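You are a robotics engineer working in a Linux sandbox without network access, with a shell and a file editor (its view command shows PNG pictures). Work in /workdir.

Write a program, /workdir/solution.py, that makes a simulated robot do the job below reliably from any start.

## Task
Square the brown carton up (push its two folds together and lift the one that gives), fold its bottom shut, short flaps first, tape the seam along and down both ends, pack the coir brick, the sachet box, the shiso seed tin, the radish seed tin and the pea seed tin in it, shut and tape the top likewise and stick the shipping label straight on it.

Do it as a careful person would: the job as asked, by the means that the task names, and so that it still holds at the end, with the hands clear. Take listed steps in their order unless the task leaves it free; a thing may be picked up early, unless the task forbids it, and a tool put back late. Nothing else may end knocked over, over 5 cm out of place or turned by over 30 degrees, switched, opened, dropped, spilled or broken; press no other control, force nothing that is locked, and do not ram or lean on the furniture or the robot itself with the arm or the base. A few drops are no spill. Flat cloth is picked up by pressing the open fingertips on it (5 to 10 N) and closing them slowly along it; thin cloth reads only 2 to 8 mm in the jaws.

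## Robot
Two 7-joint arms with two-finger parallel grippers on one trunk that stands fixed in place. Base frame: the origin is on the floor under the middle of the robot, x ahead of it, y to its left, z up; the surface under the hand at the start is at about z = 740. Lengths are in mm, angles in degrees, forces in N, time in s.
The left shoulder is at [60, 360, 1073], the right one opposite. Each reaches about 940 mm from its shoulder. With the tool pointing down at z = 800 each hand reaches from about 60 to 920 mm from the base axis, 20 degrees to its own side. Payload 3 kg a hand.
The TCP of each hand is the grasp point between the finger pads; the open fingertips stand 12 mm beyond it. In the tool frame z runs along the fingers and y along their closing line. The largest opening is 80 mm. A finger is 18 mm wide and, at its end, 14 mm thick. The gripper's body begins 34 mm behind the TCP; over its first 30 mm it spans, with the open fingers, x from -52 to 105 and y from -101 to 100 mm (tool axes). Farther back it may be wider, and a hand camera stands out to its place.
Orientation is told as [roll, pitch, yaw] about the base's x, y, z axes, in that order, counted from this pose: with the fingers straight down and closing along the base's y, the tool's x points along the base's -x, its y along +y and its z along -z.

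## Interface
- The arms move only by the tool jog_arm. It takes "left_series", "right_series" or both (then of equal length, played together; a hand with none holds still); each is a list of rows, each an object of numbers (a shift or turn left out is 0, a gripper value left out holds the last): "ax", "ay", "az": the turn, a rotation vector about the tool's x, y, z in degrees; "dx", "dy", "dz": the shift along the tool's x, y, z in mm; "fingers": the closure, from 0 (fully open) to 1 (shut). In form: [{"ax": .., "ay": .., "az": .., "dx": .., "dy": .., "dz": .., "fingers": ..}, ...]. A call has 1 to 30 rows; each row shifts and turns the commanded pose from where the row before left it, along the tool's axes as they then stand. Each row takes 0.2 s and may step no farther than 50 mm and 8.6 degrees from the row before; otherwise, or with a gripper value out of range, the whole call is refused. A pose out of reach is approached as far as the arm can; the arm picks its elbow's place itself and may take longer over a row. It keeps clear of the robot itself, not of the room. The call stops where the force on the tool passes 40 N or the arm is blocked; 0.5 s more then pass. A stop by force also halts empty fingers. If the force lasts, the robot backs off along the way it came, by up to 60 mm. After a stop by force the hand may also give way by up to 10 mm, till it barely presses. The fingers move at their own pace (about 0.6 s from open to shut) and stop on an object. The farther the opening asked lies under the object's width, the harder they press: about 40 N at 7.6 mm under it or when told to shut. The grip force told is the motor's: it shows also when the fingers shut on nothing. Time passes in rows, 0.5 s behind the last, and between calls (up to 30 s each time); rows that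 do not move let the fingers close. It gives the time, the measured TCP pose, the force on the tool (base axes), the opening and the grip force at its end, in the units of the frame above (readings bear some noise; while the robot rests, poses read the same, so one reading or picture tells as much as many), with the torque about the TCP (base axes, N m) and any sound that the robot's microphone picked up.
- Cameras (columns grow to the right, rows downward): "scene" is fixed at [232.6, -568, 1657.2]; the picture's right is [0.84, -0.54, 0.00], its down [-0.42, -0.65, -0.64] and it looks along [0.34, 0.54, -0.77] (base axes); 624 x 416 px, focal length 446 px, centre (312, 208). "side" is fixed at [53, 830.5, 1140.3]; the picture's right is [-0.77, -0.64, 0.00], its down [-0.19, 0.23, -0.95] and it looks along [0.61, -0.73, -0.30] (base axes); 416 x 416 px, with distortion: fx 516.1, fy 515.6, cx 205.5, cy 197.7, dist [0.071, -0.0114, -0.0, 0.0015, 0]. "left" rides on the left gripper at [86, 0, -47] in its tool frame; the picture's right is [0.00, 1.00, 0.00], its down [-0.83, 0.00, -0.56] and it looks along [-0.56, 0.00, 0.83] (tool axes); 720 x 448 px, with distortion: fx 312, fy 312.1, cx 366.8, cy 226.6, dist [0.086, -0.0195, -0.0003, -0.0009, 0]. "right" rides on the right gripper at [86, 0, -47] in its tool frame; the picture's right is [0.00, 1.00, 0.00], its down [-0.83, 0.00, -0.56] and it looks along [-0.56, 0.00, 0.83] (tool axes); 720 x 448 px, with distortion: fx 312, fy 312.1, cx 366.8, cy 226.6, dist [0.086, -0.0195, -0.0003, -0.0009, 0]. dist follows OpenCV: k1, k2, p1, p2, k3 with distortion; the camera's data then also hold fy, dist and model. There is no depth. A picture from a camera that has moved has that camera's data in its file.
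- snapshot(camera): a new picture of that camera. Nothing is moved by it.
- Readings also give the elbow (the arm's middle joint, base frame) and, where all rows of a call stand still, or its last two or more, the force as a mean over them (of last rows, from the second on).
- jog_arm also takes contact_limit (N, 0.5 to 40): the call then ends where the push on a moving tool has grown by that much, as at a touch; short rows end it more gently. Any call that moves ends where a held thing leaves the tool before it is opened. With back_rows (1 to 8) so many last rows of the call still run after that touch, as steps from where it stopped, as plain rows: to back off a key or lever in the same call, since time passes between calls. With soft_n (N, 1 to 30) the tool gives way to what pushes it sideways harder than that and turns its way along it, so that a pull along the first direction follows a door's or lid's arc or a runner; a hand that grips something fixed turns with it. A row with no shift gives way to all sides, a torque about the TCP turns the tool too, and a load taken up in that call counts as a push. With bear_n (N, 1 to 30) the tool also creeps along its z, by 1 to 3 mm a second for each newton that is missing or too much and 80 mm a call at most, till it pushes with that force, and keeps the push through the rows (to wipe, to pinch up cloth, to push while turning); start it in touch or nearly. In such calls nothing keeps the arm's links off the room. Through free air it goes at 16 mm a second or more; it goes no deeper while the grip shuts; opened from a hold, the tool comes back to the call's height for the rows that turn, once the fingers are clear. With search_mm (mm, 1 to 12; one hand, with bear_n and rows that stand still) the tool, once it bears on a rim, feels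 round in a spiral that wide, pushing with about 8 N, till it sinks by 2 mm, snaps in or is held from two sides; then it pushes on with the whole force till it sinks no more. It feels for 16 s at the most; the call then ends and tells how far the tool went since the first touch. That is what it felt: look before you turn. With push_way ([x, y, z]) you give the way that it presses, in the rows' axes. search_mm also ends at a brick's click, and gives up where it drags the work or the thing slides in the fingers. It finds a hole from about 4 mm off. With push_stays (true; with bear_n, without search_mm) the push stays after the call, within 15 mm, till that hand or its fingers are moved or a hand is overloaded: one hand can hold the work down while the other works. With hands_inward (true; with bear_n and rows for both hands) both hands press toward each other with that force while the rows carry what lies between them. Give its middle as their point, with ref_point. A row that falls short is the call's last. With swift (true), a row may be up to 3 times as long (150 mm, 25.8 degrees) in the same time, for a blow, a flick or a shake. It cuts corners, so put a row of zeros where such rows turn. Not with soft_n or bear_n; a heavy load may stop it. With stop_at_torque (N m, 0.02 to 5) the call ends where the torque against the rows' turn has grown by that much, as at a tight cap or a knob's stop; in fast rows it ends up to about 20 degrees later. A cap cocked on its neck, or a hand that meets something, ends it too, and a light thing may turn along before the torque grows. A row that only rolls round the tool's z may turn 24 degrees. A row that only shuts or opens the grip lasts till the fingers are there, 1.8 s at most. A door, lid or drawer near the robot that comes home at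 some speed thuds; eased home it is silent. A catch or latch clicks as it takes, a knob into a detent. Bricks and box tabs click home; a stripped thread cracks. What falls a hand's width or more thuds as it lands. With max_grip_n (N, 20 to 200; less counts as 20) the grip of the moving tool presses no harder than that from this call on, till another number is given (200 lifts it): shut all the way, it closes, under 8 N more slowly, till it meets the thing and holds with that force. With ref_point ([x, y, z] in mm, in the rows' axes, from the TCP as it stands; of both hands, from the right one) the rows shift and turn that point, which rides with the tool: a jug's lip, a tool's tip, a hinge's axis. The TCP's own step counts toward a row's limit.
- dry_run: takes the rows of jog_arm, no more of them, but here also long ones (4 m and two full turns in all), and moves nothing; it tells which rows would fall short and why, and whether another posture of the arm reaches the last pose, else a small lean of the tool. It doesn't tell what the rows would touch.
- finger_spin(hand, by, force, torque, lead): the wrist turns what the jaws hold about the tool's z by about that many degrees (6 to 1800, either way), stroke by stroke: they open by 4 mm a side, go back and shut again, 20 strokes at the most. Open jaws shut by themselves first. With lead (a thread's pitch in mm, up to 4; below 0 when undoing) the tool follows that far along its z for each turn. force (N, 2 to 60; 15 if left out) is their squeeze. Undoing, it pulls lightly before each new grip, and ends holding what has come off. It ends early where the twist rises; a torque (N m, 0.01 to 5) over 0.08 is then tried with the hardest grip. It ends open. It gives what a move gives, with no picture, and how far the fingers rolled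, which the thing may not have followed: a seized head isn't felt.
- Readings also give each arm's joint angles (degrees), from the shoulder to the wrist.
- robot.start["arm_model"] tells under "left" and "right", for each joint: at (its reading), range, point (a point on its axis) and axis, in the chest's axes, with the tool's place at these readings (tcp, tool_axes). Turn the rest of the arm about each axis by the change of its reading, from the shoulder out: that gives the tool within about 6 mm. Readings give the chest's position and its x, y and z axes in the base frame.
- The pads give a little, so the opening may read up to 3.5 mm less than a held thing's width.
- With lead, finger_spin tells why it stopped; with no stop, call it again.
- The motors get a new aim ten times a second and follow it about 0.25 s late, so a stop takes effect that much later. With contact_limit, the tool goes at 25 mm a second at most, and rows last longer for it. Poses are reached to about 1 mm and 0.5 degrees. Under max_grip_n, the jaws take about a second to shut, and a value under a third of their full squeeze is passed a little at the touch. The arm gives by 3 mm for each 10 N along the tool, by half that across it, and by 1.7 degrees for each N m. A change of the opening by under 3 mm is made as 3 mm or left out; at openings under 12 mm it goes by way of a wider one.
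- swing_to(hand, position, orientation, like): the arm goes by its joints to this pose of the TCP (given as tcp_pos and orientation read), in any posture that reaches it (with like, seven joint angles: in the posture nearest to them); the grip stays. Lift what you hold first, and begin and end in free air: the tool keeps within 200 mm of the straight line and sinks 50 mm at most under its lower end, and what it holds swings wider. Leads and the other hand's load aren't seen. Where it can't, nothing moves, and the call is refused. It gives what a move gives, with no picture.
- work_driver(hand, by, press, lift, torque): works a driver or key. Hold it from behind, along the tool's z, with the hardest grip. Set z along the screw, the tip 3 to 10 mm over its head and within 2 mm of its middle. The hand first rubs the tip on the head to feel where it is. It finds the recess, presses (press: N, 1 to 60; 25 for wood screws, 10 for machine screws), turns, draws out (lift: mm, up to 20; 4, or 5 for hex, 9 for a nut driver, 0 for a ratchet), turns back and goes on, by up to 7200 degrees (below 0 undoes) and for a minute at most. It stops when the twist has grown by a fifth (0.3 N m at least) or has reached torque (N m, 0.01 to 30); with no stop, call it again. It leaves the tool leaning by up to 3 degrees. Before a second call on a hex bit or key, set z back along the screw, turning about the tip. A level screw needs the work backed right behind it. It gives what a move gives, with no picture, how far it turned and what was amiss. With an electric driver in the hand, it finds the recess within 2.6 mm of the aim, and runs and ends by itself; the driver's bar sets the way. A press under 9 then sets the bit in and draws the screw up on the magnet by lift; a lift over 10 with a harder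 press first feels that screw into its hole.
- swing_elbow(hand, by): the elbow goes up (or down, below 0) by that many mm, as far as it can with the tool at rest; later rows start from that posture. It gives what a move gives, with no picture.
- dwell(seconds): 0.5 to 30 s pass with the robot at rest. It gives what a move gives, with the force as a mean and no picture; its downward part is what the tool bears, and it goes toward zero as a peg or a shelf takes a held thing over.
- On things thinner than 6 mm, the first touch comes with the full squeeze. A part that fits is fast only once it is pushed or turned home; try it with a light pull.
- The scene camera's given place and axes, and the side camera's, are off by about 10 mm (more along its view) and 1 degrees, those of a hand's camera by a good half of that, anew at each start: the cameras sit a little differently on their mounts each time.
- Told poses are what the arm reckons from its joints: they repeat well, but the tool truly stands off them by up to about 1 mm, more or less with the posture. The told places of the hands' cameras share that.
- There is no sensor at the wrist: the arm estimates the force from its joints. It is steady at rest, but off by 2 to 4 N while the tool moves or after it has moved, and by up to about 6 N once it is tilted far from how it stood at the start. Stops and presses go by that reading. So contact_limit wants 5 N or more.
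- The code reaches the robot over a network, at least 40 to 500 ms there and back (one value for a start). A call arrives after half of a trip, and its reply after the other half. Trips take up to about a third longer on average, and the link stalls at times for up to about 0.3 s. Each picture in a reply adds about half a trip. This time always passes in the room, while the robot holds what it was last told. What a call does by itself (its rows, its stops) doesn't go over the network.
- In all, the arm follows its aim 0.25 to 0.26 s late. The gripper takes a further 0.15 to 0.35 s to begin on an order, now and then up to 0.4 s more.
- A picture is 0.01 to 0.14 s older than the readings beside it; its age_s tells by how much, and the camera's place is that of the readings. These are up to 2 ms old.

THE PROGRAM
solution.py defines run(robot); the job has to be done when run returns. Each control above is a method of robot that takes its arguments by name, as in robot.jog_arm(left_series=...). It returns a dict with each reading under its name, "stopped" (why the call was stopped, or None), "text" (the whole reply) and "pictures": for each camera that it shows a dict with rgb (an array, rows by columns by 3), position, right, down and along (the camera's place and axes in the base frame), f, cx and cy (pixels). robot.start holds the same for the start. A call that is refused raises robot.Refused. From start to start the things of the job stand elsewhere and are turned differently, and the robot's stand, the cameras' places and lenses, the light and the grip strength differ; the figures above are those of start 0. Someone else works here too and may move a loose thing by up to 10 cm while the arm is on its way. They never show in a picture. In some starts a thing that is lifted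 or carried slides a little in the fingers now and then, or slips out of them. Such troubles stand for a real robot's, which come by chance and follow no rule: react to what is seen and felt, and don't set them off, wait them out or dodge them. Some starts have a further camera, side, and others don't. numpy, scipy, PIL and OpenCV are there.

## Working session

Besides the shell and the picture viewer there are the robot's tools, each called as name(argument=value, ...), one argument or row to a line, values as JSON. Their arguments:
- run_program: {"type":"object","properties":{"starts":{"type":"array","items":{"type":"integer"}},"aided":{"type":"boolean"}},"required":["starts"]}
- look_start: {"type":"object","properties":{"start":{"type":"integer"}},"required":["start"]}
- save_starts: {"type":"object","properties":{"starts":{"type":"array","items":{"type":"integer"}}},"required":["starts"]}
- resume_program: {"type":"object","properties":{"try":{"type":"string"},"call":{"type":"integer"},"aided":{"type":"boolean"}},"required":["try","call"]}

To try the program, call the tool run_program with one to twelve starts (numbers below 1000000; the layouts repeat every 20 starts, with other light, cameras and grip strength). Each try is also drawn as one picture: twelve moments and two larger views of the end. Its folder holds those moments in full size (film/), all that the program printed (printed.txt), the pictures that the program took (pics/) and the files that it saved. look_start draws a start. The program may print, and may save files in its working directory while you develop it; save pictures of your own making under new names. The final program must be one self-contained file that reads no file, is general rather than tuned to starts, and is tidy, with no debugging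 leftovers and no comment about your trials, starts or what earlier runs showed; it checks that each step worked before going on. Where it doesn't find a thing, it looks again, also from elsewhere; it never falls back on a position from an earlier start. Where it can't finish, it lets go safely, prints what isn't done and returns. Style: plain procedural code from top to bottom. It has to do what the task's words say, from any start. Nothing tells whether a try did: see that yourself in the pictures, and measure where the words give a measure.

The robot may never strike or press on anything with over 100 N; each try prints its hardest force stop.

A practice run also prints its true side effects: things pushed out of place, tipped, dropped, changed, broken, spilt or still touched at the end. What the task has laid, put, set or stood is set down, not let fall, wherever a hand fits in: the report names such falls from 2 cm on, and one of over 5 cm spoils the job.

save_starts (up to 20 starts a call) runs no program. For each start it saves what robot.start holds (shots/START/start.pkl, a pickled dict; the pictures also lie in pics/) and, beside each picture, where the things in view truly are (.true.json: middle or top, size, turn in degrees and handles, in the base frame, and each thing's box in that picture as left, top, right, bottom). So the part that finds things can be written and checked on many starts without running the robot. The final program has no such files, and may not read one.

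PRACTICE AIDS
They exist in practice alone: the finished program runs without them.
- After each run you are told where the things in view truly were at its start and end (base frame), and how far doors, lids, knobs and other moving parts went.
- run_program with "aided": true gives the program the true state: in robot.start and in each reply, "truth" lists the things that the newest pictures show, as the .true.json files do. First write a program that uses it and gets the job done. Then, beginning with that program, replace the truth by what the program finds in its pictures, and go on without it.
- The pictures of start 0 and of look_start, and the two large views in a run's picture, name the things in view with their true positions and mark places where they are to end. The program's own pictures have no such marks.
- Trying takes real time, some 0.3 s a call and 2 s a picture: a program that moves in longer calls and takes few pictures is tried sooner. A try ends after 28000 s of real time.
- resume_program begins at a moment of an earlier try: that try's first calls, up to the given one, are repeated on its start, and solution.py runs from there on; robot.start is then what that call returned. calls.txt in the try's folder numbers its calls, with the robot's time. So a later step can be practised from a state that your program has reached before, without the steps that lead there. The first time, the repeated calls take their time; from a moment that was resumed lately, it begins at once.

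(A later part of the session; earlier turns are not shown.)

```bash
cd /workdir/dev/src; cat hold.py square.py carry.py flaps.py
```

```text
# ---------------------------------------------------------------- taking, putting back and trying again

def holds(hand, size):
    return abs(width(hand) - size) < 5


def take(hand, pick, size):
    """Lowers an open hand round a thing of this size, grips it and lifts it a little."""
    go(hand, raised(pick, 45))
    go(hand, pick, mm=7)
    set_opening([hand], 0)
    settle()
    S['way back'][hand] = [pick]
    if not holds(hand, size):
        raise Trouble('the %s hand missed its grip' % hand)
    go(hand, raised(pick, 20), mm=8)


def follow(hand, way):
    """Carries a thing through these poses, and notes them as the way back."""
    for pose in way:
        go(hand, pose, mm=28, deg=6)
        S['way back'][hand].append(pose)


def put_back(hand):
    """Takes a thing back along the way it came, lowers it till it rests, and lets go."""
    pick, *way = S['way back'][hand]
    go(hand, *way[::-1], raised(pick, 18), mm=30, deg=6)
    go(hand, pick, mm=3, contact_limit=12)
    set_opening([hand], min(width(hand) + 22, 80))
    S['way back'][hand], S['load'][hand] = [], []
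    go(hand, raised(pick, 45), raised(pick, 200))


def let_go():
    """Sets down what the hands carry and draws them back."""
    for hand in HANDS:
        S[hand] = pose_of(hand)
    if S['carrying']:
        S['carrying'] = False
        both([[raised(S[hand], -150) for hand in HANDS]], mm=4, contact_limit=10)
    loaded = [hand for hand in HANDS if S['way back'][hand] and width(hand) > 10]
    backs = {hand: raised(S[hand], 60) if hand in loaded else shifted(S[hand], -35 * S[hand][1][:, 2]) for hand in HANDS}
    move({hand: [back, raised(back, max(1000 - back[0][2], 0))] for hand, back in backs.items()}, mm=12)
    for hand in loaded:
        put_back(hand)
    S.update({'way back': {hand: [] for hand in HANDS}, 'load': {hand: [] for hand in HANDS}})


def achieve(done, action):
    """Repeats an action, letting go after any trouble, till the look at its result is satisfied."""
    trouble = Trouble('it did not work out in four tries')
    for attempt in range(5):
        try:
            if done():
                return
            if attempt < 4:
                action()
        except Trouble as latest:
            trouble = latest
            try:
                let_go()
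            except Trouble:
                pass
    raise Failure(trouble)


# ---------------------------------------------------------------- squaring the carton

def on_folds(sheet, long_slope, short_slope, crease_y, crease_z, squeeze):
    """Both hands' poses with a finger's side on each fold, the two lower walls sloping up from the crease between them."""
    angle = long_slope + short_slope
    gap = 3 * sind(angle / 2) - 1 - squeeze
    overlap = np.interp(angle, [45, 90], [7, 16])
    left = V(0, crease_y + 220 * cosd(long_slope) + gap, crease_z + 220 * sind(long_slope))
    right = V(0, crease_y - 150 * cosd(short_slope) - gap, crease_z + 150 * sind(short_slope))
    leans = min(np.interp(angle, [20, 70], [0, 12]), 41 - short_slope), max(-3, long_slope - 41)
    return [within(sheet, place(Rx(lean) @ Rz(-90 * side) @ DOWN, V(-9, 0, 12 - overlap), fold))
            for lean, side, fold in zip(leans, (1, -1), (left, right))]


def opened_by(sheet, angle):
    long_slope = np.interp(angle, [2, 12, 25, 45, 135], [2, 11, 20, 30, 85])
    return on_folds(sheet, long_slope, angle - long_slope, np.interp(angle, [20, 60], [-35, 90]), np.interp(angle, [12, 25], [9, 16]),
                    np.interp(angle, [6, 12, 20, 30, 45], [8, 6, 4, 3, 2]))


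def on_sheet(sheet, up):
    return [within(sheet, place(Rx(5 * side) @ Rz(-90 * side) @ DOWN, V(0, 0, 12), V(0, 105 * side, up))) for side in (1, -1)]


def gap_to_board(at):
    """The mm that the flat carton's left fold, and the fingers beside it, keep from the picking board."""
    return off_board(at + np.vstack([block((-38, -31, -24, 24, 31, 38), (210,), (0,)), block(range(-125, 126, 5), (185,), (0,))])).min()


def squaring_place():
    """The place for the flat carton that leaves room for a hand beside the gun, and the most for one beside the board."""
    y, feeder = within(lying_at(S['at']['tape gun']), flat(ROLL, 0))[0][1] + 272, S['at']['label'][0]
    places = [V(x, y, TABLE) for x in np.clip(np.arange(feeder - 110, feeder + 16, 3), 425, 620)]
    return max(places, key=lambda at: min(gap_to_board(at), 12) - 0.02 * abs(at[0] - S['spot'][0]))


def lies_straight():
    sheet, goal = find_carton(), squaring_place()
    return abs(sheet[0][1] - goal[1]) < 5 and abs(sheet[0][0] - goal[0]) < np.clip(gap_to_board(goal), 6, 25) and abs(S['heading']) < 3


def lay_sheet_straight():
    """Slides the flat carton to the squaring place under the fingertips of both hands. Its fold eases the board out of the way."""
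    sheet, goal = raised(find_carton(), TABLE), flat(squaring_place(), 0)
    beyond = shifted(goal, V(0, 30 * (gap_to_board(goal[0]) < -2), 0))
    way = [on_sheet(between(sheet, beyond, t), 7.5) for t in fractions(sheet, beyond, 15, 3)] + [on_sheet(goal, 7.5)]
    ready_both([on_sheet(sheet, 200), on_sheet(sheet, 7)] + way[::3])
    make_sure_of_carton()
    both([on_sheet(sheet, 22)], opening=48)
    both([on_sheet(sheet, 7.5)], mm=2)
    both(way, mm=8)
    both([on_sheet(goal, 30), on_sheet(goal, 200)], mm=25)
    S.update(centre=goal[0] * V(1, 1, 0), heading=0)


def square_up():
    """Pushes the two folds together, lifts the one that gives and opens the carton past square, so that it stays a tube."""
    achieve(lies_straight, lay_sheet_straight)
    sheet = raised(find_carton(), TABLE)
    beside = [on_folds(sheet, 0.5, 0.5, -35, up, -7) for up in (200, 60, 22, 8.5)]
    opening = [opened_by(sheet, angle) for angle in [3, 4.5, 6, 8, 10, 12, 14.5, 17, 20, 23, 26, *range(30, 131, 5)]]
    easing = [on_folds(sheet, 82, 48 - 26 * t, 90, 16 - 4 * t, 2) for t in np.linspace(0, 1, 7)[1:]]
    ready_both(beside[::3] + opening[::5] + easing[1::2])
    make_sure_of_carton()
    both(beside[1:3], opening=48)
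    both(beside[3:], mm=2.5)
    both([on_folds(sheet, 0.5, 0.5, -35, 8.5, 8)], mm=3)
    both(opening, mm=8)
    act('dwell', seconds=3)
    both(easing, mm=8)
    left = sheet[1] @ V(0, 1, 0)
    both([(S['left'], shifted(S['right'], -25 * left))], mm=2)
    both([(shifted(S['left'], 55 * left), S['right'])], mm=5)
    both([(shifted(S['left'], 60 * left + V(0, 0, 60)), shifted(S['right'], -100 * left + V(0, 0, 230)))])
    S.update(centre=S['centre'] + 45 * left, skew=15)


# ---------------------------------------------------------------- moving the carton between both hands

WORKING, LABELLING = -50, 30  # the carton's headings while it is folded, packed and taped, and while it is labelled


def clamp(centre, heading, roll, gap, tilt):
    """Both hands' poses with their fingertips gap mm off the carton's long walls, round a place. At roll 0 the cameras are underneath."""
    pair = []
    for side in (1, -1):
        R = Rz(heading) @ Ry(roll) @ frame(V(0, -side * cosd(tilt), -sind(tilt)), V(0, 0, -1))
        pair.append(place(R, V(0, 0, 12), centre + Rz(heading) @ V(0, side * (HALF_WIDTH + gap + 9 * abs(sind(tilt))), 0)))
    return pair


def clamp_way(stations, tilt):
    """Clamp poses in short steps through a list of (centre, heading, roll, gap)."""
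    way = []
    for a, b in zip(stations, stations[1:]):
        count = int(max(np.linalg.norm(b[0] - a[0]) / 20, abs(b[1] - a[1]) / 5, abs(b[2] - a[2]) / 5, abs(b[3] - a[3]) / 3, 1))
        way += [clamp(*(u + (v - u) * (k + 1) / count for u, v in zip(a, b)), tilt) for k in range(count)]
    return way


def clear_of(station, up, by, tilt):
    centre, heading, roll, gap = station
    return clamp(centre + V(0, 0, up), heading, roll, gap + by, tilt)


def carry(stations, tilt=0, slack=0):
    """Takes the carton between the fingertips of both hands and carries it through a list of (grip centre, heading, roll).

    The hands are slack mm farther apart at the first station."""
    stations = [(*station, -2.5 + slack * (k == 0)) for k, station in enumerate(stations)]
    first, last, way = stations[0], stations[-1], clamp_way(stations, tilt)
    before = [clear_of(first, 120, 90, tilt), clear_of(first, 0, 40, tilt), clear_of(first, 0, 0, tilt)]
    after = [clear_of(last, 0, 12, tilt), clear_of(last, 70, 40, tilt), clear_of(last, 1000 - last[0][2], 90, tilt)]
    ready_both(before + way[::3] + after)
    make_sure_of_carton()
    both(before[1:2], opening=64)
    both(before[2:], mm=4)
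    settle()
    S['carrying'] = True
    both(way[:-1], mm=20, deg=5)
    both(way[-1:], mm=3)
    S['carrying'] = False
    both(after[:1], mm=5)
    both(after[1:])


def stand_bottom_up():
    """Straightens the tube, whose bottom faces the robot, and tips it on to its top flaps at the work spot."""
    tube, heading, slope = find_carton(), S['heading'], np.tan(np.radians(S['skew']))
    leaning, straight = (within(tube, flat(V(0, y, 900), 0))[0] for y in (0, -160 * slope))
    end = S['spot'] + V(46.5, 0, 0)
    carry([(leaning, heading, 90), (straight, heading, 90), (straight + V(0, 0, 60), heading, 90), (end + V(-15, 0, 955), 0, 135),
           (end + V(0, 0, 900), 0, 180), (end + V(0, 0, 875), 0, 180), (end + V(0, 0, 865), 0, 180)], slack=39 * abs(slope) + 2)
    S.update(centre=S['spot'], heading=0, skew=0)


def stand_on_end():
    """Tips the carton from its top flaps on to an end wall."""
    set_carton(0)
    grip, heading, spot = within(find_carton(), flat(V(-46, 0, 892), 0))[0], S['heading'], S['spot']
    carry([(grip, heading, 0), (grip + V(0, 0, 70), heading, 10), (spot + V(-15, 10, 980), 0, 45), (spot + V(10, 20, 945), 0, 80),
           (spot + V(15, 20, 912), 0, 90), (spot + V(15, 20, 900), 0, 90)])
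    S.update(centre=spot + V(-40, 20, 0), heading=0)


def stand_upright():
    """Tips the carton from its end wall on to its taped bottom."""
    grip, heading, spot = within(find_carton(), flat(V(-8, 0, 900), 0))[0], S['heading'], S['spot']
    carry([(grip, heading, 90), (grip + V(6, 0, 35), heading, 100), (spot + V(0, 10, 935), 0, 135), (spot + V(35, 0, 880), 0, 165),
           (spot + V(46, 0, 850), 0, 176), (spot + V(46, 0, 837), 0, 180), (spot + V(46, 0, 825), 0, 180)], tilt=-12)
    S.update(centre=spot, heading=0)


def stands_at(heading):
    find_carton()
    return np.linalg.norm(S['centre'] - S['spot']) < 13 and abs(S['heading'] - heading) < 4


def swivel(heading, by_ends=False):
    """Slides the carton to the work spot and round to a heading, between the sides of both hands' fingers.

    Held by its ends, it goes round the other way."""
    find_carton()
    gap, extra = (HALF_LENGTH - HALF_WIDTH - 2, 90) if by_ends else (-2, 0)
    tilt, depth = (55, 14) if S['flaps'][:2].min() < 20 else (78, 28)
    height = V(0, 0, S['top'] - depth)
    first, last = (S['centre'] + height, S['heading'] - extra, 0, gap), (S['spot'] + height, heading + extra, 0, gap)
    way = clamp_way([first, last], tilt)
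    before = [clear_of(first, 110, 42, tilt - 8), clear_of(first, 0, 17, tilt), clear_of(first, 0, 0, tilt)]
    after = [clear_of(last, 0, 17, tilt), clear_of(last, 110, 42, tilt - 8)]
    ready_both(before + way[::3] + after)
    make_sure_of_carton()
    both(before[1:2], opening=56 if by_ends else 80, mm=20)
    both(before[2:], mm=4)
    both(way, mm=15, deg=5)
    both(after[:1], mm=5)
    both(after[1:])
    S.update(centre=S['spot'], heading=heading)


def set_carton(heading):
    achieve(lambda: stands_at(heading), lambda: swivel(heading))


def turn_carton_round():
    """Turns the shut carton end for end."""
    set_carton(WORKING + 90)
    achieve(lambda: stands_at(WORKING), lambda: swivel(WORKING, by_ends=S['heading'] > 0))


# ---------------------------------------------------------------- flaps

LONG, SHORT = slice(0, 2), slice(2, 4)  # a flap's angle is 0 where it stands straight up and 90 where it is shut


def flaps(pair):
    find_carton()
    return S['flaps'][pair]


def on_flaps(pair, angle, reach, lean, face=1, off=(0, 0)):
    """Both hands' poses with a fingertip on each flap of a pair, reach mm from its hinge, or off that outward and upward.

    The fingers are on the flaps' outer faces, or with face -1 on their inner ones. The hands lean and their cameras face outward."""
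    poses, up = [], V(0, 0, 1)
    for side in (1, -1):
        out = side * (V(-1, 0, 0) if pair is SHORT else V(0, 1, 0))
        hinge = (112 * out + (S['top'] - 5.75) * up if pair is SHORT else 77 * out + (S['top'] - 1.75) * up) + off[0] * out + off[1] * up
        R = frame(-out * sind(lean) - up * cosd(lean), out)
        along, normal = up * cosd(angle) - out * sind(angle), face * (out * cosd(angle) + up * sind(angle))
        if face == 1 and angle < -lean:
            pose = place(R, V(-10.75, 0, reach - 63), hinge + 75 * along)
        else:
            pose = place(R, V(0, 0, 12), hinge + reach * along + (1.75 + 9 * abs(R[:, 0] @ normal)) * normal)
        poses.append(within(flat(S['centre'], S['heading']), pose))
    return poses


def work_flaps(before, stroke, after):
    ready_both(before + stroke[::3] + after)
    make_sure_of_carton()
    both(before[1:], opening=0, mm=15)
    both(stroke, mm=8)
    act('dwell', seconds=3)
    both(after, mm=15)


def splay_flaps(pair, to):
    """Bends two flaps outward from inside. They spring back by two fifths of the way."""
    work_flaps([on_flaps(pair, 0, reach, 12, -1, (-8, 0)) for reach in (105, 60)],
               [on_flaps(pair, angle, 60, np.interp(angle, [-40, 0], [0, 12]), -1) for angle in np.arange(0, to - 1, -7.5)],
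               [on_flaps(pair, to * share, 60, 0, -1) for share in (0.85, 0.7, 0.5)] + [on_flaps(pair, -60, 60, 0, -1, (10, 80))])
    S['flaps'][pair] = 0.56 * to


def raise_flaps(pair, to):
    """Bends two splayed flaps up and inward."""
    start, lean = min(flaps(pair).min() - 2, -30), 30 * (pair is LONG)
    stroke = [on_flaps(pair, angle, np.interp(angle, [-75, -30, 30, 90], [50, 60, 60, 42]), np.interp(angle, [-50, 60], [0, lean]))
              for angle in np.arange(to, start, -7.5)[::-1]]
    work_flaps([on_flaps(pair, start, 50, 0, 1, off) for off in ((20, 70), (14, 0))], stroke,
               [on_flaps(pair, to * share, 55, lean * 5 / 6) for share in (0.75, 0.4)] + [on_flaps(pair, to * 0.3, 60, lean * 2 / 3, 1, (25, 90))])
    S['flaps'][pair] = 0.65 * to - 17


def fold_short_flaps():
    """Folds the short flaps far into the carton, so that they spring back no farther than level."""
    start = min(flaps(SHORT).min(), 0)
    stroke = [on_flaps(SHORT, angle, np.interp(angle, [30, 90, 150], [60, 44, 35]), 14) for angle in np.arange(155, start - 1, -7.75)[::-1]]
    work_flaps([on_flaps(SHORT, start, 60, 14, 1, off) for off in ((12, 50), (12, 0))], stroke,
               stroke[-2:-12:-3] + [on_flaps(SHORT, 70, 50, 14, 1, (10, 90))])
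    S['flaps'][SHORT] = 88


def fold_shut():
    """Folds the short flaps in, then the long ones over them."""
    achieve(lambda: flaps(SHORT).min() > 55, fold_short_flaps)
    achieve(lambda: flaps(LONG).min() > 28, lambda: raise_flaps(LONG, 90 if S['form'] == 'bottom up' else 95))


def fold_bottom():
    set_carton(WORKING)
    achieve(lambda: flaps(LONG).max() < -35, lambda: splay_flaps(LONG, -90))
    fold_shut()


def open_top():
    set_carton(WORKING)
    achieve(lambda: flaps(LONG).max() < -55, lambda: splay_flaps(LONG, -120))
    achieve(lambda: flaps(SHORT).max() < -58, lambda: splay_flaps(SHORT, -127.5))


def fold_top():
    achieve(lambda: flaps(SHORT).min() > -30, lambda: raise_flaps(SHORT, 8))
    fold_shut()
```

```bash
cd /workdir/dev/src; cat tape.py pack.py label.py job.py dbg.py
```

```text
# ---------------------------------------------------------------- taping

# The gun's axes: x from the handle to the head, z up as it lies on the table.
ROLL, ROLLER = V(36, 9.5, 0), V(141, -50, 0)
TAIL = (V(-128, -18, 2), Ry(20) @ DOWN)
GRIP = (V(-44, -18, 3), Ry(-30) @ Rz(180) @ DOWN)
ON_ITS_HEAD = np.column_stack([V(0, 0, -1), V(1, 0, 0), V(0, -1, 0)])


def on_gun(figures, grip):
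    return within(lying_at(figures, GUN_MIDDLE), grip)


def gun_at(box, x, z, lean):
    """The right hand's pose with the gun's roller over the carton's middle line and the handle leaning outward."""
    G = Ry(lean) @ ON_ITS_HEAD
    return within(box, within((V(x, 0, z) - G @ ROLLER, G), GRIP))


def clear_of_feeder(gun, margin):
    """The nearest place for the gun at which the hand that takes it keeps off the label and its feeder."""
    for step in range(13):
        moved = gun + V(-3 * step, 4 * step, np.clip(-gun[2], -2 * step, 2 * step))
        x, y = on_gun(moved, flat(V(-44, -120, 0), 0))[0][:2] - S['at']['label'][:2] + V(margin, -margin)
        if y > 68 or x < -62 or (y > 50 and x < -38):
            break
    return moved


def drag_gun(to):
    """Slides the gun over the table by the end of its handle."""
    last = on_gun(to, TAIL)
    way = approach('right', 'tape gun', 44, lambda gun: [raised(on_gun(gun, TAIL), up) for up in (250, 170, 50, 0)] + [last, raised(last, 100)])
    go('right', way[2])
    go('right', way[3], mm=10)
    set_opening(['right'], 0)
    go('right', last, mm=8, deg=3)
    set_opening(['right'], 44)
    go('right', raised(last, 50), raised(last, 170))
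    was = S['at']['tape gun']
    find('right', 'tape gun', to, [snap('right')])
    S['gun shifted by'] = S['gun shifted by'] + S['at']['tape gun'] - was


def gun_is_free():
    return np.array_equal(clear_of_feeder(S['at']['tape gun'], -1), S['at']['tape gun'])


def return_gun():
    achieve(lambda: np.linalg.norm(S['gun shifted by'][:2]) < 30, lambda: drag_gun(S['at']['tape gun'] - S['gun shifted by']))


def feel_for(pose_at, toward):
    """Closes the gap between the roller and the carton till the gun pushes on it, and by 3 mm more. Gives the gap reached."""
    for i, gap in enumerate(np.arange(9, -13, -1.5)):
        go('right', *[pose_at(gap)] * 4, mm=5)
        if i == 1:
            free = force('right')
        if i > 1 and (free - force('right')) @ toward > 2.5:
            go('right', pose_at(gap - 3), mm=2)
            settle()
            return gap - 3
    raise Trouble('the roller touched nothing')


def roll_tape(box):
    """Rolls tape on to the end wall, from below up to its edge, and on along the seam past its middle."""
    top, wall = S['top'], HALF_LENGTH + 12
    go('right', gun_at(box, 140, top - 30, 48), mm=10)
    x = wall + feel_for(lambda gap: gun_at(box, wall + gap, top - 30, 48), box[1] @ V(-1, 0, 0))
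    go('right', gun_at(box, x, top - 56, 48), mm=5)
    go('right', gun_at(box, x, top - 2, 48), mm=5)
    go('right', gun_at(box, x + 13, top + 5, 48), gun_at(box, wall, top + 28, 34), gun_at(box, 105, top + 28, 20), mm=10, deg=4)
    z = top + 12 + feel_for(lambda gap: gun_at(box, 105, top + 12 + gap, 20), V(0, 0, -1))
    go('right', gun_at(box, 110, z, 20), gun_at(box, -10, z, 20), mm=6)
    go('right', gun_at(box, -5, top + 40, 20), gun_at(box, 100, top + 60, 30), mm=15, deg=4)


def tape_half():
    """Holds the flaps shut with the left hand and tapes the half of the seam that lies to the right, and its end wall."""
    achieve(gun_is_free, lambda: drag_gun(clear_of_feeder(S['at']['tape gun'], 3)))
    set_carton(WORKING)
    box, top = find_carton(), S['top']
    hold = within(box, place(Ry(-10) @ DOWN, V(9, 0, 12), V(-50, 0, top)))
    ready('left', [raised(hold, 120), raised(hold, -8)])
    make_sure_of_carton()
    go('left', raised(hold, 80), raised(hold, 20), opening=80, mm=8)
    go('left', raised(hold, -7.5), opening=64, mm=4)
    S['flaps'][LONG] = 90

    def way_for(gun):
        pick = on_gun(gun, GRIP)
        return [raised(pick, 250), raised(pick, 110), pick, raised(pick, 100), (V(box[0][0] + 50, gun[1] - 60, 1030), Rz(-90) @ GRIP[1]),
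                gun_at(box, 170, top + 10, 48), gun_at(box, 130, top - 56, 48), gun_at(box, 130, top, 48), gun_at(box, 105, top + 12, 20),
                gun_at(box, -10, top + 12, 20)]

    S['load']['right'] = [GRIP[1].T @ (at - GRIP[0]) for at in (V(36, 10, 0), V(115, -35, 0))]
    pick, *to_carton = approach('right', 'tape gun', 44, way_for)[2:6]
    if not gun_is_free():
        raise Trouble('the gun lies too near the feeder')
    take('right', pick, 22)
    follow('right', to_carton)
    roll_tape(box)
    put_back('right')
    go('left', raised(hold, 30), mm=8)
    go('left', raised(hold, 120))


def taped_share(line, views):
    """The share of a line on the carton, given in its axes, that shows redder than the card to either side."""
    points = S['centre'] + (line[:, None] + np.outer((-44, -34, -17, -8, 44, 34, 17, 8), (0, 1, 0))) @ Rz(S['heading']).T
    colours = np.log(np.maximum([sample(cv2.GaussianBlur(view['rgb'], (0, 0), 0.8), project(view, points)) for view in views], 1))
    redness = (colours[..., 0] - colours[..., 1]).reshape(len(views), -1, 2, 2).mean(3)
    return ((redness[..., 1] - redness[..., 0]).max(0) > 0.04).mean()


def half_is_taped():
    return (flaps(LONG).min() > 60 and taped_share(block(range(0, 101, 10), (0,), (S['top'],)), S['views']) > 0.9
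            and taped_share(block((HALF_LENGTH,), (0,), S['top'] - V(10, 20, 30, 40)), S['views'][1:]) > 0.7)


def tape_seam():
    achieve(half_is_taped, tape_half)
    turn_carton_round()
    achieve(half_is_taped, tape_half)


# ---------------------------------------------------------------- packing

# Each good's width and height; its middle's place in the carton as it is let go; how far it leans then, so that the gripper
# passes over the end wall; how far the gripper is pitched, so that its camera passes over the long wall; how deep it is held.
GOODS = {
    'coir brick': (52, 34, V(22.5, 26, 775), 18, 22, 12),
    'sachet box': (48, 30, V(-26, 33.5, 780.5), 10.5, 16, 8),
    'shiso seed tin': (54, 40, V(-19, -49, 778), 14, 22, 12),
    'radish seed tin': (54, 40, V(0, 43, 801), 0, 15, 17),
    'pea seed tin': (54, 40, V(0, -15, 804), 0, 15, 17),
}


def shows_in_carton(name, view):
    """Whether a picture shows a patch of a good's colour inside the carton."""
    grid = plan_grid(V(0, 0, 785), 100, 2)[:, 15:-15] @ Rz(S['heading']).T + S['centre']
    return 4 * (sample(likeness(view, LOOKS[name]['colour']) * view['seen'], project(view, grid)) > 0.5).sum() > 400


def pack(name):
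    """Takes a good with the left hand and sets it down in its place in the carton."""
    size, height, slot, lean, pitch, bite = GOODS[name]
    box = flat(find_carton()[0], S['heading'] - S['skew'] + 180)
    facing = -90 if slot[1] > 0 or not lean else 90
    grip = place(Ry(pitch) @ DOWN, V(0, 0, 12), V(0, 0, height / 2 - bite))
    drop = within(box, within((slot, Ry(-np.sign(slot[0]) * lean) @ Rz(facing)), grip))
    over = shifted(drop, box[1] @ V(0, -8 * np.sign(slot[1]) * bool(lean), 150))
    yaw = nearest(heading_of(box) + facing, 0, 360)

    def way_for(good):
        heading = np.clip(yaw, -80, 80) if 'tin' in name else nearest(good[2] + 90, yaw / 2, 180)
        pick = within(flat(V(*good[:2], ground(*good[:2]) + height / 2), heading), grip)
        return [raised(pick, 170), raised(pick, 110), pick, raised(pick, 150), over, drop]

    pick, *to_carton = approach('left', name, size + 18, way_for)[2:5]
    make_sure_of_carton()
    take('left', pick, size)
    follow('left', to_carton)
    go('left', raised(over, -100), mm=20)
    go('left', raised(drop, 38), drop, mm=4, contact_limit=7)
    settle()
    if S['left'][0][2] > drop[0][2] + 15:
        raise Trouble('something is in the way of the %s' % name)
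    set_opening(['left'], size + 5)
    S['way back']['left'] = []
    settle()
    go('left', shifted(drop, box[1] @ V(-np.sign(slot[0]) * 30 * sind(lean), 0, 30)), mm=8)
    go('left', over)
    if shows_in_carton(name, snap('left')):
        S['packed'].append(name)


def pack_goods():
    for name in GOODS:
        achieve(lambda: name in S['packed'], lambda: pack(name))


# ---------------------------------------------------------------- labelling

def pinch(label, along, up, back=0, slide=(0, 0, 0)):
    """The right hand's pose with its fingertips over and under a label's near end, which slopes up toward the hand.

    slide tells how the label has slid and turned in the fingers."""
    turn = Rz(-slide[2])
    hand = place(turn @ Rz(35) @ frame(V(1, 0, 0), V(0, 1, 0)), V(0, 0, 12 + back), V(41, 0, 0) - turn @ V(41 + slide[0], slide[1], 0))
    return within(label, within((V(along, 0, up), Ry(45)), hand))


def dab(label, along, across, up, lean=0):
    """The left hand's pose with its fingertips over a place on the label, leaning away from the right hand."""
    R = Rz(35) @ frame(V(-sind(lean), 0, -cosd(lean)), V(1, 0, 0))
    return within(label, place(R, V(0, 0, 12), V(along, across, up + 9 * sind(lean))))


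def peel_label():
    """Lifts the label's free end with one finger, pinches it and peels it off the feeder."""
    def way_for(figures):
        label = lying_at(figures, FEEDER_TOP)
        way = [pinch(label, *at) for at in ((-31, 150, 40), (-31, 120, 40), (-31, -1, 40), (-31, -1), (-29, 22), (-29, 70), (-29, 150))]
        return way + [shifted(way[-1], V(0, 400, 0))]

    withdraw(*HANDS)
    way = approach('right', 'label', None, way_for)
    go('right', way[2], opening=34)
    go('right', way[3], mm=8)
    go('right', way[4], mm=3)
    set_opening(['right'], 0)
    S['pinching'] = True
    settle()
    go('right', way[5], mm=5)
    go('right', way[6])


def slide_of_label(patch, along, up):
    """Sees with the left hand's camera how the label, pinched over this place, lies in the right hand."""
    at, axes = within(patch, flat(V(along, 0, up), 0))
    held = dict(LOOKS['label'], spread=V(8, 8, 10, 4), shape=lambda x, y, heading, slope: [laid([LABEL], 41 + x, y, heading)[0] @ (axes @ Ry(slope)).T + at])
    for pose in (dab(patch, 95, 0, 150, 20), dab(patch, 130, 30, 170, 30)):
        ready('left', [pose, dab(patch, 34, 0, 0, 20)])
        settle()
        quality, figures = locate(held, V(0, 0, 0, 53), [snap('left')], 20)
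        if quality > 0.5:
            return figures[:3]
    S['pinching'] = False
    raise Trouble('the label is not in the fingers')


def lay_label(patch):
    """Lays the label on the carton, pins it there with the left hand and draws the right hand's fingers off it."""
    arc = [(50 - 85 * cosd(slope), 85 * sind(slope)) for slope in (53, 46, 39, 32, 28)]
    first = pinch(patch, *arc[0])
    ready('right', [raised(first, 90)] + [pinch(patch, *at) for at in arc] + [pinch(patch, *arc[-1], 40)])
    go('right', raised(first, 30), mm=20)
    slide = slide_of_label(patch, arc[0][0], arc[0][1] + 30)
    go('right', raised(pinch(patch, *arc[0], 0, slide), 10), mm=10, deg=4)
    go('right', *[pinch(patch, *at, 0, slide) for at in arc], mm=3)
    go('left', dab(patch, 80, 0, 110, 20), dab(patch, 40, 0, 25, 20), opening=0, mm=20)
    go('left', dab(patch, 36, 0, -3, 20), mm=3)
    set_opening(['right'], 14)
    S['pinching'] = False
    go('right', pinch(patch, *arc[-1], 40, slide), mm=3)
    go('right', raised(S['right'], 100))
    withdraw('right')
    go('left', dab(patch, 36, 0, 15, 20), mm=8)


def label_patch():
    return within(find_carton(), flat(V(0, -34, S['top'] - 0.5), 0))


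def stick_label():
    """Takes the label to the carton and dabs it down all over with the left hand's fingertips."""
    set_carton(LABELLING)
    patch = label_patch()
    if not S['pinching']:
        peel_label()
    lay_label(patch)
    for along in (36, 12, -12, -36):
        for across in (0, -24, 24):
            go('left', dab(patch, along, across, 6), mm=15)
            go('left', *[dab(patch, along, across, -2.5)] * 2, mm=2.2)
            go('left', dab(patch, along, across, 8), mm=8)
    go('left', dab(patch, 0, 0, 120))


def is_labelled():
    patch = label_patch()
    quality, figures = locate(rigid('white', 0.95, 24, LABEL + V(0, 0, S['top'])), V(*patch[0][:2], S['heading']), S['views'], 40)
    return quality > FITS and abs(figures[2] - S['heading']) < 5


# ---------------------------------------------------------------- the job

def make_up_carton():
    achieve(lambda: 'spot' in S, survey)
    achieve(lambda: has_form('tube'), square_up)
    achieve(lambda: has_form('bottom up'), stand_bottom_up)


def turn_carton_over():
    achieve(lambda: has_form('on end'), stand_on_end)
    achieve(lambda: has_form('upright'), stand_upright)
    open_top()


def label_carton():
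    achieve(is_labelled, stick_label)


STEPS = [('squaring the carton', make_up_carton), ('folding its bottom', fold_bottom), ('taping its bottom', tape_seam),
         ('turning it over', turn_carton_over), ('packing the goods', pack_goods), ('folding its top', fold_top), ('taping its top', tape_seam),
         ('sticking the label on', label_carton), ('putting the gun back', return_gun)]


def begin(robot):
    S.clear()
    S.update(robot=robot, reply=robot.start, model=robot.start['arm_model'], chest=V(*robot.start['chest position']), shelf=515, grey={},
             form='flat', centre=V(520, 0, 0), heading=10, skew=0, flaps=np.zeros(4), carrying=False, pinching=False, packed=[])
    S.update({'seen at': None, 'gun shifted by': np.zeros(3), 'way back': {hand: [] for hand in HANDS}, 'load': {hand: [] for hand in HANDS}})
    for hand in HANDS:
        S[hand] = pose_of(hand)


def run(robot):
    begin(robot)
    for number, (_, step) in enumerate(STEPS):
        try:
            step()
        except (Trouble, Failure) as reason:
            print('Stopped, because %s. Not done: %s.' % (reason, ', '.join(what for what, _ in STEPS[number:])))
            return
    print('The carton is packed, taped and labelled.')


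# ---------------------------------------------------------------- dev only
import pickle, builtins, time as _time, traceback
np.set_printoptions(precision=1, suppress=True, linewidth=220)
_log = open('log.txt', 'w')
TR, SEEN, NCALL, DEPTH = {}, set(), [0], [0]
def trace(*a):
    builtins.print(' ' * DEPTH[0] + '#%d' % NCALL[0], *a, file=_log); _log.flush()
def note(r):
    for t in r.get('truth') or []:
        o = TR.get(t['name']); TR[t['name']] = t; SEEN.add(t['name'])
        if o and 'centre' in t and not t['name'].startswith('brown carton ') and np.linalg.norm(V(*t['centre']) - o['centre']) > 12:
            d = min(np.linalg.norm(S[h][0] - c) for h in HANDS for c in (t['centre'], o['centre']))
            if d > (260 if 'carton' in t['name'] or 'gun' in t['name'] else 100) or 'board' in t['name']: trace('MOVED', t['name'], o['centre'], o.get('yaw'), '->', t['centre'], t.get('yaw'), t.get('tilt'))
class Spy:
    def __init__(self, robot):
        self.robot, self.Refused = robot, robot.Refused
        self.start = dict(robot.start); self.start.setdefault('arm_model', pickle.load(open('/workdir/shots/0/start.pkl', 'rb'))['arm_model'])
    def __getattr__(self, control):
        def call(**arguments):
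            try: r = getattr(self.robot, control)(**arguments)
            except self.Refused as e:
                trace('refused', control, str(e)[:100]); raise
            NCALL[0] += 1; note(r)
            if control == 'snapshot':
                p = dict(r['pictures'][arguments['camera']]); p['truth'] = r.get('truth'); p['all'] = dict(TR)
                p['reply'] = {k: v for k, v in S['reply'].items() if k not in ('pictures', 'truth', 'text')}
                p['S'] = {k: v for k, v in S.items() if k not in ('robot', 'reply', 'views', 'seen at', 'model')}
                stack = [f.name for f in traceback.extract_stack() if f.name not in ('<listcomp>', '<dictcomp>', 'wrapper', 'call', 'snap')]
                pickle.dump(p, open('p%04d%s_%s.pkl' % (NCALL[0], arguments['camera'][0], stack[-1]), 'wb'))
            else:
                SEEN.clear()
                ex = [l[:160] for l in r['text'].split('\n') if l and not l.startswith(('left_', 'right_', 'clock', 'chest', 'left joints', 'right joints'))]
                ex = [l for l in ex if not l.startswith('heard') or set(l[7:].split(', ')) - {'rip', 'snap'}]
                if ex: trace(ex)
            return r
        return call
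def state():
    pickle.dump(({k: v for k, v in S.items() if k not in ('robot', 'reply', 'views', 'seen at')}, TR), open('state%d.pkl' % NCALL[0], 'wb'))
def restore(run, n):
    s, tr = pickle.load(open('/workdir/runs/%s/state%d.pkl' % (run, n), 'rb'))
    S.update(s); TR.update(tr); NCALL[0] = n
def true_carton():
    c = TR.get('brown carton')
    fl = ' '.join('%s%s=%.0f' % (n.split()[2][:2], n.split()[3][0].upper(), t['now']) for n, t in sorted(TR.items()) if n.endswith('flap') and abs(t['now']) > 1.5 and n in SEEN)
    return c and 'true %s %s/%s %s' % (c['centre'], c['yaw'], c['tilt'], fl)
def wrap(name, after=None, enter=False):
    f = globals()[name]
    def wrapper(*a, **k):
        if enter:
            trace(name, *[x for x in a if isinstance(x, (str, int, float, slice))], 't=%.0f' % S['reply']['clock']); state(); DEPTH[0] += 1
        n = NCALL[0]
        try: r = f(*a, **k)
        except Trouble as e:
            if not getattr(e, 'told', 0):
                e.told = 1; trace('TROUBLE', e, [(x.name, x.lineno) for x in traceback.extract_tb(e.__traceback__) if x.name != 'wrapper'][:4], 'L', S['left'][0], force('left'), 'R', S['right'][0], force('right'))
                for cam in ('scene',): S['robot'].snapshot(camera=cam)
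            raise
        finally: DEPTH[0] -= enter
        if after: after(r, n, *a, **k)
        return r
    globals()[name] = wrapper
for _n in 'survey lay_sheet_straight square_up stand_bottom_up stand_on_end stand_upright swivel splay_flaps raise_flaps fold_short_flaps drag_gun tape_half pack stick_label let_go'.split() + globals().get('MORE', []):
    wrap(_n, enter=True)
Q = [0]
def _q(r, n, *a, **k): Q[0] = r[0]
wrap('locate', _q)
wrap('locate_carton', lambda r, n, *a: r[0] < .75 and (r[2] == S['form'] and 0 or trace('low', r[2], '%.2f' % r[0])))
wrap('find_carton', lambda r, n, *a: n != NCALL[0] and trace('carton', S['form'], carton_guess(S['form']), true_carton()))
def _found(r, n, hand, name, *a):
    t = TR.get({'tape gun': 'red tape gun', 'label': 'shipping label'}.get(name, name)); f = S['at'][name]
    e = t and V(*(f[:2] - t['centre'][:2]), 0 if 'tin' in name else nearest(f[2] - t['yaw'] - 90 * (name == 'label'), 0, 180))
    trace('found', name, 'q %.2f' % Q[0], f, 'err', e)
wrap('find', _found)
wrap('fit_all', lambda r, n, things, *a: len(things) > 1 and trace('calibrated', r[1], '%.2f' % r[2]))
wrap('taped_share', lambda r, n, *a: r > 0 and r < 1 and trace('taped share %.2f' % r))
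wrap('feel_for', lambda r, n, *a: trace('felt', r, force('right'), 'FL', force('left')))
wrap('slide_of_label', lambda r, n, *a: trace('slide', r, 'q %.2f' % Q[0]))
wrap('is_labelled', lambda r, n: trace('labelled', r, 'q %.2f' % Q[0], TR.get('shipping label') and {k: TR['shipping label'][k] for k in ('centre', 'yaw', 'tilt')}))
def _packed(r, n, name, view):
    box = flat(S['centre'], S['heading'] - S['skew'] + 180)
    trace('in carton', r, [(m[:4], (box[1].T @ (V(*TR[m]['centre']) - box[0])).round().tolist(), TR[m]['tilt']) for m in GOODS if m in SEEN and TR[m]['centre'][1] < box[0][1] + 110])
wrap('shows_in_carton', _packed)
_postures = postures
def postures(hand, poses, others, q=None):
    r = _postures(hand, poses, others, q)
    if q is None and r[1].min(1).max() < 3: trace('tight', hand, '%.0f/%d' % (r[1].min(1).max(), r[1][r[1].min(1).argmax()].argmin()))
    return r
_run = run
def run(robot):
    spy = Spy(robot); t0 = _time.process_time()
    try:
        if 'trial' in globals():
            begin(spy); note(robot.start); trial()
        else: _run(spy)
    except Exception as e:
        trace('CRASH', ''.join(traceback.format_exc().splitlines(True)[-9:]))
    trace('END t=%.0f cpu %.0f' % (S['reply']['clock'], _time.process_time() - t0))
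```

```bash
cd /workdir/dev; cat kin.py; echo ------; cat kin_stub.py; echo -----; cat vh.py; echo ----; cat lg.sh last.sh; ls /workdir /workdir/runs 2>/dev/null | tail -20; nproc; free -g
```

```text
# whole job on a kinematic stand-in: python3 kin.py layouts [NAME=value ...]
import sys, pickle, inspect, os, warnings, collections
os.environ['OMP_NUM_THREADS'] = '1'; warnings.simplefilter('ignore')
from multiprocessing import Pool
def one(arg):
    s, sets = arg
    G = {}
    for f in 'core arm square carry flaps tape pack label job'.split(): exec(compile(open('/workdir/dev/src/%s.py' % f).read(), f, 'exec'), G)
    exec(compile(open('/workdir/dev/kin_stub.py').read(), 'stub', 'exec'), G)
    for a in sets: exec(a, G)
    return G['simulate'](s)
if __name__ == '__main__':
    L = pickle.load(open('/workdir/dev/layouts.pkl', 'rb'))
    ss = sorted(L) if sys.argv[1] == 'all' else eval('[%s]' % sys.argv[1])
    with Pool(2) as p:
        for out in p.imap(one, [(s, sys.argv[2:]) for s in ss]): print(out, flush=True)
------
import pickle, inspect, collections
LIMITS = ['q1', 'q2', 'q3', 'q4', 'q5', 'q6', 'q7', 'ms', 'co', 'tb', 'sh', 'aa', 'jp', 'AA']
START = pickle.load(open('/workdir/shots/0/start.pkl', 'rb'))
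ARM_MODEL = lambda robot: START['arm_model']
NCALL = [0]; SHOW = 9; W = {}; LOG = collections.OrderedDict(); COUNT = collections.Counter(); STAGE = ['']
def nothing(*a, **k): pass
trace = watch = peek = shot = fl = gb = lw = seen = nothing
def mark(tag): STAGE[0] = tag[:7]
def press_on(hand, poses, push): go(hand, poses[6]); return 6
class Fake:
    Refused = ValueError
    def __init__(self):
        self.q = {h: np.array(START[h + '_joint angles'], float) for h in HANDS}
        self.start = START
    def reply(self, text=''):
        r = dict(stopped=None, text=text, clock=0)
        for h in HANDS:
            p, R = self.pose[h]
            r.update({h + '_tcp_pos': p, h + '_orientation': Rot.from_matrix(R @ DOWN).as_euler('xyz', degrees=True), h + '_joint angles': self.q[h], h + '_force': V(0, 0, 0), h + '_gripper_width': 50, h + '_grasp_force': 40})
        return r
    def note(self, hands, miss):
        names = [f.function for f in inspect.stack(0)[2:]]
        who = next(n for n in names if n not in ('act', 'move', 'go', 'both', 'nudge', 'ready', 'ready_both', 'prepare', 'withdraw', 'work_flaps', 'carry', 'swing', '<genexpr>', 'set_opening', 'settle'))
        balls = {h: limbs(h, self.q[h][None])[0] for h in HANDS}
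        apart = np.linalg.norm(balls['left'][:8, None] - balls['right'][None, :8], axis=2); apart = apart[:6, :6].min()
        for h in hands:
            l = np.r_[leeway(h, self.q[h][None], self.pose[OTHER[h]])[0], -miss[h] if miss[h] > 3 else 99, (apart - 150) / 2]
            key = (STAGE[0], who, h[0])
            if l.min() < LOG.get(key, (999,))[0]: LOG[key] = (l.min(), LIMITS[l.argmin()])
    def jog_arm(self, **k):
        NCALL[0] += 1
        hands = [h for h in HANDS if h + '_series' in k]
        for i in range(len(k[hands[0] + '_series'])):
            miss = {}
            for h in hands:
                r = k[h + '_series'][i]; p, R = self.pose[h]
                self.pose[h] = p + R @ V(*[r.get(a, 0) for a in ('dx', 'dy', 'dz')]), R @ Rot.from_rotvec(np.radians([r.get(a, 0) for a in ('ax', 'ay', 'az')])).as_matrix()
                q, m = solve(h, self.pose[h], self.q[h][None], 3); self.q[h], miss[h] = q[0], m[0]
            if i % 3 == 0 or i == len(k[hands[0] + '_series']) - 1: self.note(hands, miss)
        return self.reply()
    def swing_to(self, hand, position, orientation, like):
        COUNT[hand] += 1; self.q[hand] = np.array(like)
        self.pose[hand] = V(*position), Rot.from_euler('xyz', orientation, degrees=True).as_matrix() @ DOWN
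        return self.reply()
    def dwell(self, seconds): return self.reply()
def carton_pictures(tag):
    ready_both([[(S['centre'] + V(-20, 230 * SIDE[hand], 1075), Rx(-20 * SIDE[hand]) @ Rz(-90 * SIDE[hand]) @ DOWN) for hand in HANDS]])
def find_sheet():
    carton_pictures(''); c = W['brown carton']
    if W.get('dragged'): return flat(V(S['spot'][0], within(S['gun'], flat(ROLL, 0))[0][1] + 347, TABLE), 0)
    W['dragged'] = True
    return flat(V(*c['centre'][:2], TABLE), nearest(c['yaw'] + 90, 0, 180))
def find_tube():
    carton_pictures(''); return S['centre'] + V(0, 10, 0), 0
def find_carton():
    carton_pictures(''); S['shear'] = 0; S['heading'] = nearest(S['heading'], 0, 180); return flat(S['centre'], S['heading'])
def survey():
    S['shelf'], S['centre'] = 515, V(520, 0, 0)
    ready_both([[(V(380, 330 * SIDE[hand], 1030), DOWN) for hand in HANDS]])
    S['label'] = V(*W['shipping label']['centre']); S['shelf'] = S['label'][0] + 45
    g = W['red tape gun']; S['gun'] = flat(V(*g['centre'][:2], 769), g['yaw'])
    S['spot'] = work_spot()
    c = W['brown carton']; S['centre'] = within(flat(V(*c['centre'][:2], 0), nearest(c['yaw'] + 90, 0, 180)), flat(V(0, -75, 0), 0))[0]
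    S['heading'] = 0; S['top'] = BOTTOM_UP
def work_spot():
    return V(np.clip(550, S['label'][0] - 100, S['label'][0] + 15), (clear_of_feeder(S['gun']) or S['gun'])[0][1] + 272, 0)
def find_gun():
    ready('right', [shifted(within(S['gun'], GRIP), V(0, 0, 250))]); return S['gun']
def find_good(name):
    t = W[name]; return V(*t['centre']), t['yaw']
def cam_pose(cam_pos, target, x):
    along = unit(np.array(target, float) - cam_pos)
    down = -np.array(x, float); down = unit(down - along * down.dot(along))
    C = np.column_stack([np.cross(down, along), down, along])
    Ct = np.column_stack([[0, 1, 0], unit([-0.827, 0, -0.562]), unit([-0.562, 0, 0.827])])
    R = C @ Ct.T
    return (np.array(cam_pos, float) - R @ V(86, 0, -47), R)
def find_label():
    ready('right', [cam_pose(S['label'] + V(-60, 0, 230), S['label'], V(-1, 0, 0))])
    t = W['shipping label']; return flat(V(*t['centre']), nearest(t['yaw'] + 90, 0, 180))
def simulate(s):
    W.update(pickle.load(open('/workdir/dev/layouts.pkl', 'rb'))[s])
    robot = Fake(); begin(robot); robot.pose = {h: S[h] for h in HANDS}
    trial()
    return '%d L%s spot %s swings %s: ' % (s, S['label'][:2].astype(int), S['spot'][:2].astype(int), list(COUNT.values())) + ', '.join('%s/%s/%s %.0f%s' % (*k, *v) for k, v in LOG.items() if v[0] < SHOW)
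-----
import warnings; warnings.filterwarnings('ignore')
# offline vision harness
import os; os.environ['OMP_NUM_THREADS']='1'; os.environ['OPENBLAS_NUM_THREADS']='1'
import pickle, glob, sys, time
for _f in ('core', 'see', 'fit', 'shapes', 'find', 'tape', 'pack', 'label'):
    if os.path.exists('/workdir/dev/src/%s.py' % _f): exec(compile(open('/workdir/dev/src/%s.py' % _f).read(), _f, 'exec'))
cv2.setNumThreads(1)
np.set_printoptions(precision=1, suppress=True, linewidth=200)
def trace(*a): pass
S['at'] = {}; S['camera error'] = {h: np.zeros(6) for h in HANDS}; S['grey'] = {h: np.ones(3) for h in HANDS}
def load(path, hand=None):
    p = pickle.load(open(path, 'rb'))
    st = p['state']
    hand = min(HANDS, key=lambda h: np.linalg.norm(st[h][0] + st[h][1] @ V(86, 0, -47) - p['position']))
    name = os.path.basename(path)
    w = p.get('opening')
    if w is None:
        w = 80 if name.startswith(('sv', 'label')) else 44 if name.startswith('gunnear') else 22 if name.startswith(('grip', 'near', 'back')) else 52 if name.startswith(('held', 'in')) else 70
        if name.startswith(('box', 'done')) and p['rgb'][370:400, 350:385].mean() < 0.45 * np.median(p['rgb'][:100, 300:420]): w = 0
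    S['reply'] = {hand + '_tcp_pos': st[hand][0], hand + '_orientation': Rot.from_matrix(st[hand][1] @ DOWN).as_euler('xyz', degrees=True), hand + '_gripper_width': w}
    v = corrected(develop(hand, p), S['camera error'][hand]); v['truth'] = {t['name']: t for t in p['truth'] or []}; v['all'] = p['all']; v['state'] = st; v['path'] = path
    return v
def use(run):
    c = pickle.load(open(run + '/cal2.pkl', 'rb')); S['camera error'] = c['camera error']; S['grey'] = c['grey']
SURVEYS = sorted(glob.glob('/workdir/runs/09[67]_start1??'))
FULL = sorted(glob.glob('/workdir/runs/09[45]_start*'))
def draw(v, parts, colour=None, z=2, crop=True):
    im = np.clip(v['rgb'] / S['grey'][v['hand']] * 110, 0, 255).astype(np.uint8)[:, :, ::-1]
    im = cv2.resize(im, None, fx=z, fy=z, interpolation=cv2.INTER_CUBIC)
    b, n, px, ok, _ = edges(parts, v, colour, 3)
    P = project(v, b @ np.concatenate(parts))
    for p, q, o in zip(P, px, ok):
        good = o > 0 and np.linalg.norm(p - q) < 1.3
        cv2.circle(im, tuple(np.int32((p + .5) * z - .5 + .5)), 1, (0, 255, 0) if good else (255, 0, 255), -1)
    if crop and len(P):
        lo = np.maximum(P.min(0) - 25, 0).astype(int) * z; hi = (P.max(0) + 25).astype(int) * z
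        im = im[lo[1]:hi[1], lo[0]:hi[0]]
    return im
def show(ims, cols=4, w=480):
    ims = [cv2.resize(i, None, fx=min(w / i.shape[1], w * .8 / i.shape[0]), fy=min(w / i.shape[1], w * .8 / i.shape[0]), interpolation=cv2.INTER_AREA) for i in ims]
    h = max(i.shape[0] for i in ims)
    out = np.zeros((h * -(-len(ims) // cols), w * cols, 3), np.uint8)
    for k, im in enumerate(ims): out[k // cols * h:k // cols * h + im.shape[0], k % cols * w:k % cols * w + im.shape[1]] = im
    cv2.imwrite('/tmp/m.png', out)
def tp(t, off=0): return V(*t['centre'][:2], t['yaw'] + off)
HALF_LENGTH, HALF_WIDTH, BOTTOM_UP, UPRIGHT = 113.75, 78.5, 918.75, 845.5
def carton_truth(v):
    A, st = v['all'], v['state']; c = A['brown carton']; h = nearest(c['yaw'], st['heading'], 180)
    p = V(*c['centre'][:2], 0); side = np.sign((Rz(h).T @ (p - st['centre']))[1]); ctr = p - Rz(h) @ V(0, side * 77, 0); shear = 0
    for wn in ('right', 'left'):
        o = Rz(h).T @ (V(*A['brown carton %s wall' % wn]['centre'][:2], 0) - ctr)
        if abs(abs(o[0]) - 112) < 8 and abs(o[1]) < 3 and 'brown carton %s wall' % wn in v['truth2']:
            d = o[0] - np.sign(o[0]) * 112; ctr = ctr + Rz(h) @ V(d, 0, 0); shear = -np.degrees(d / 77 * side); break
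    which = 'bottom' if st['top'] > 900 else 'top'; fl = [np.nan] * 4
    for wn in ('front', 'back', 'left', 'right'):
        n = 'brown carton %s %s flap' % (wn, which); t = A.get(n)
        if t and n in v['truth2']:
            o = Rz(h).T @ (V(*t['centre'][:2], 0) - ctr)
            fl[(0 if o[1] > 0 else 1) if wn in ('front', 'back') else (2 if o[0] < 0 else 3)] = t['now']
    return np.r_[ctr[:2], h, shear, fl]
def pair(f):
    vs = [load(f), load(f[:-5] + 'r.pkl')]; vs[1]['truth2'] = {**vs[0]['truth'], **vs[1]['truth']}; S['top'] = vs[1]['state']['top']
    return vs

def get(path):
    """A picture saved by the spy, with the state that the program then had."""
    p = pickle.load(open(path, 'rb')); S.update(p['S']); S['reply'] = p['reply']; hand = {'l': 'left', 'r': 'right'}[os.path.basename(path)[5]]
    v = corrected(develop(hand, p), S['camera error'][hand]); v['all'] = p['all']; return v
----
#!/bin/bash
# lg.sh run_dir [lines]
grep -v "swung\|^ready\|  best\|  plan\|^    [~^ ]" /workdir/runs/$1/log.txt | cut -c1-${3:-190} | tail -${2:-20}
#!/bin/bash
ls -d /workdir/runs/* | tail -${1:-1} | head -1
096_start105
096_start106
096_start107
096_start108
096_start109
097_start110
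097_start111
097_start112
097_start113
097_start114
097_start115
097_start116
097_start117
097_start118
097_start119
098_start30
099_start30
100_start30
101_start22
101_start33
2
               total        used        free      shared  buff/cache   available
Mem:               3           0           3           0           0           3
Swap:              0           0           0
```

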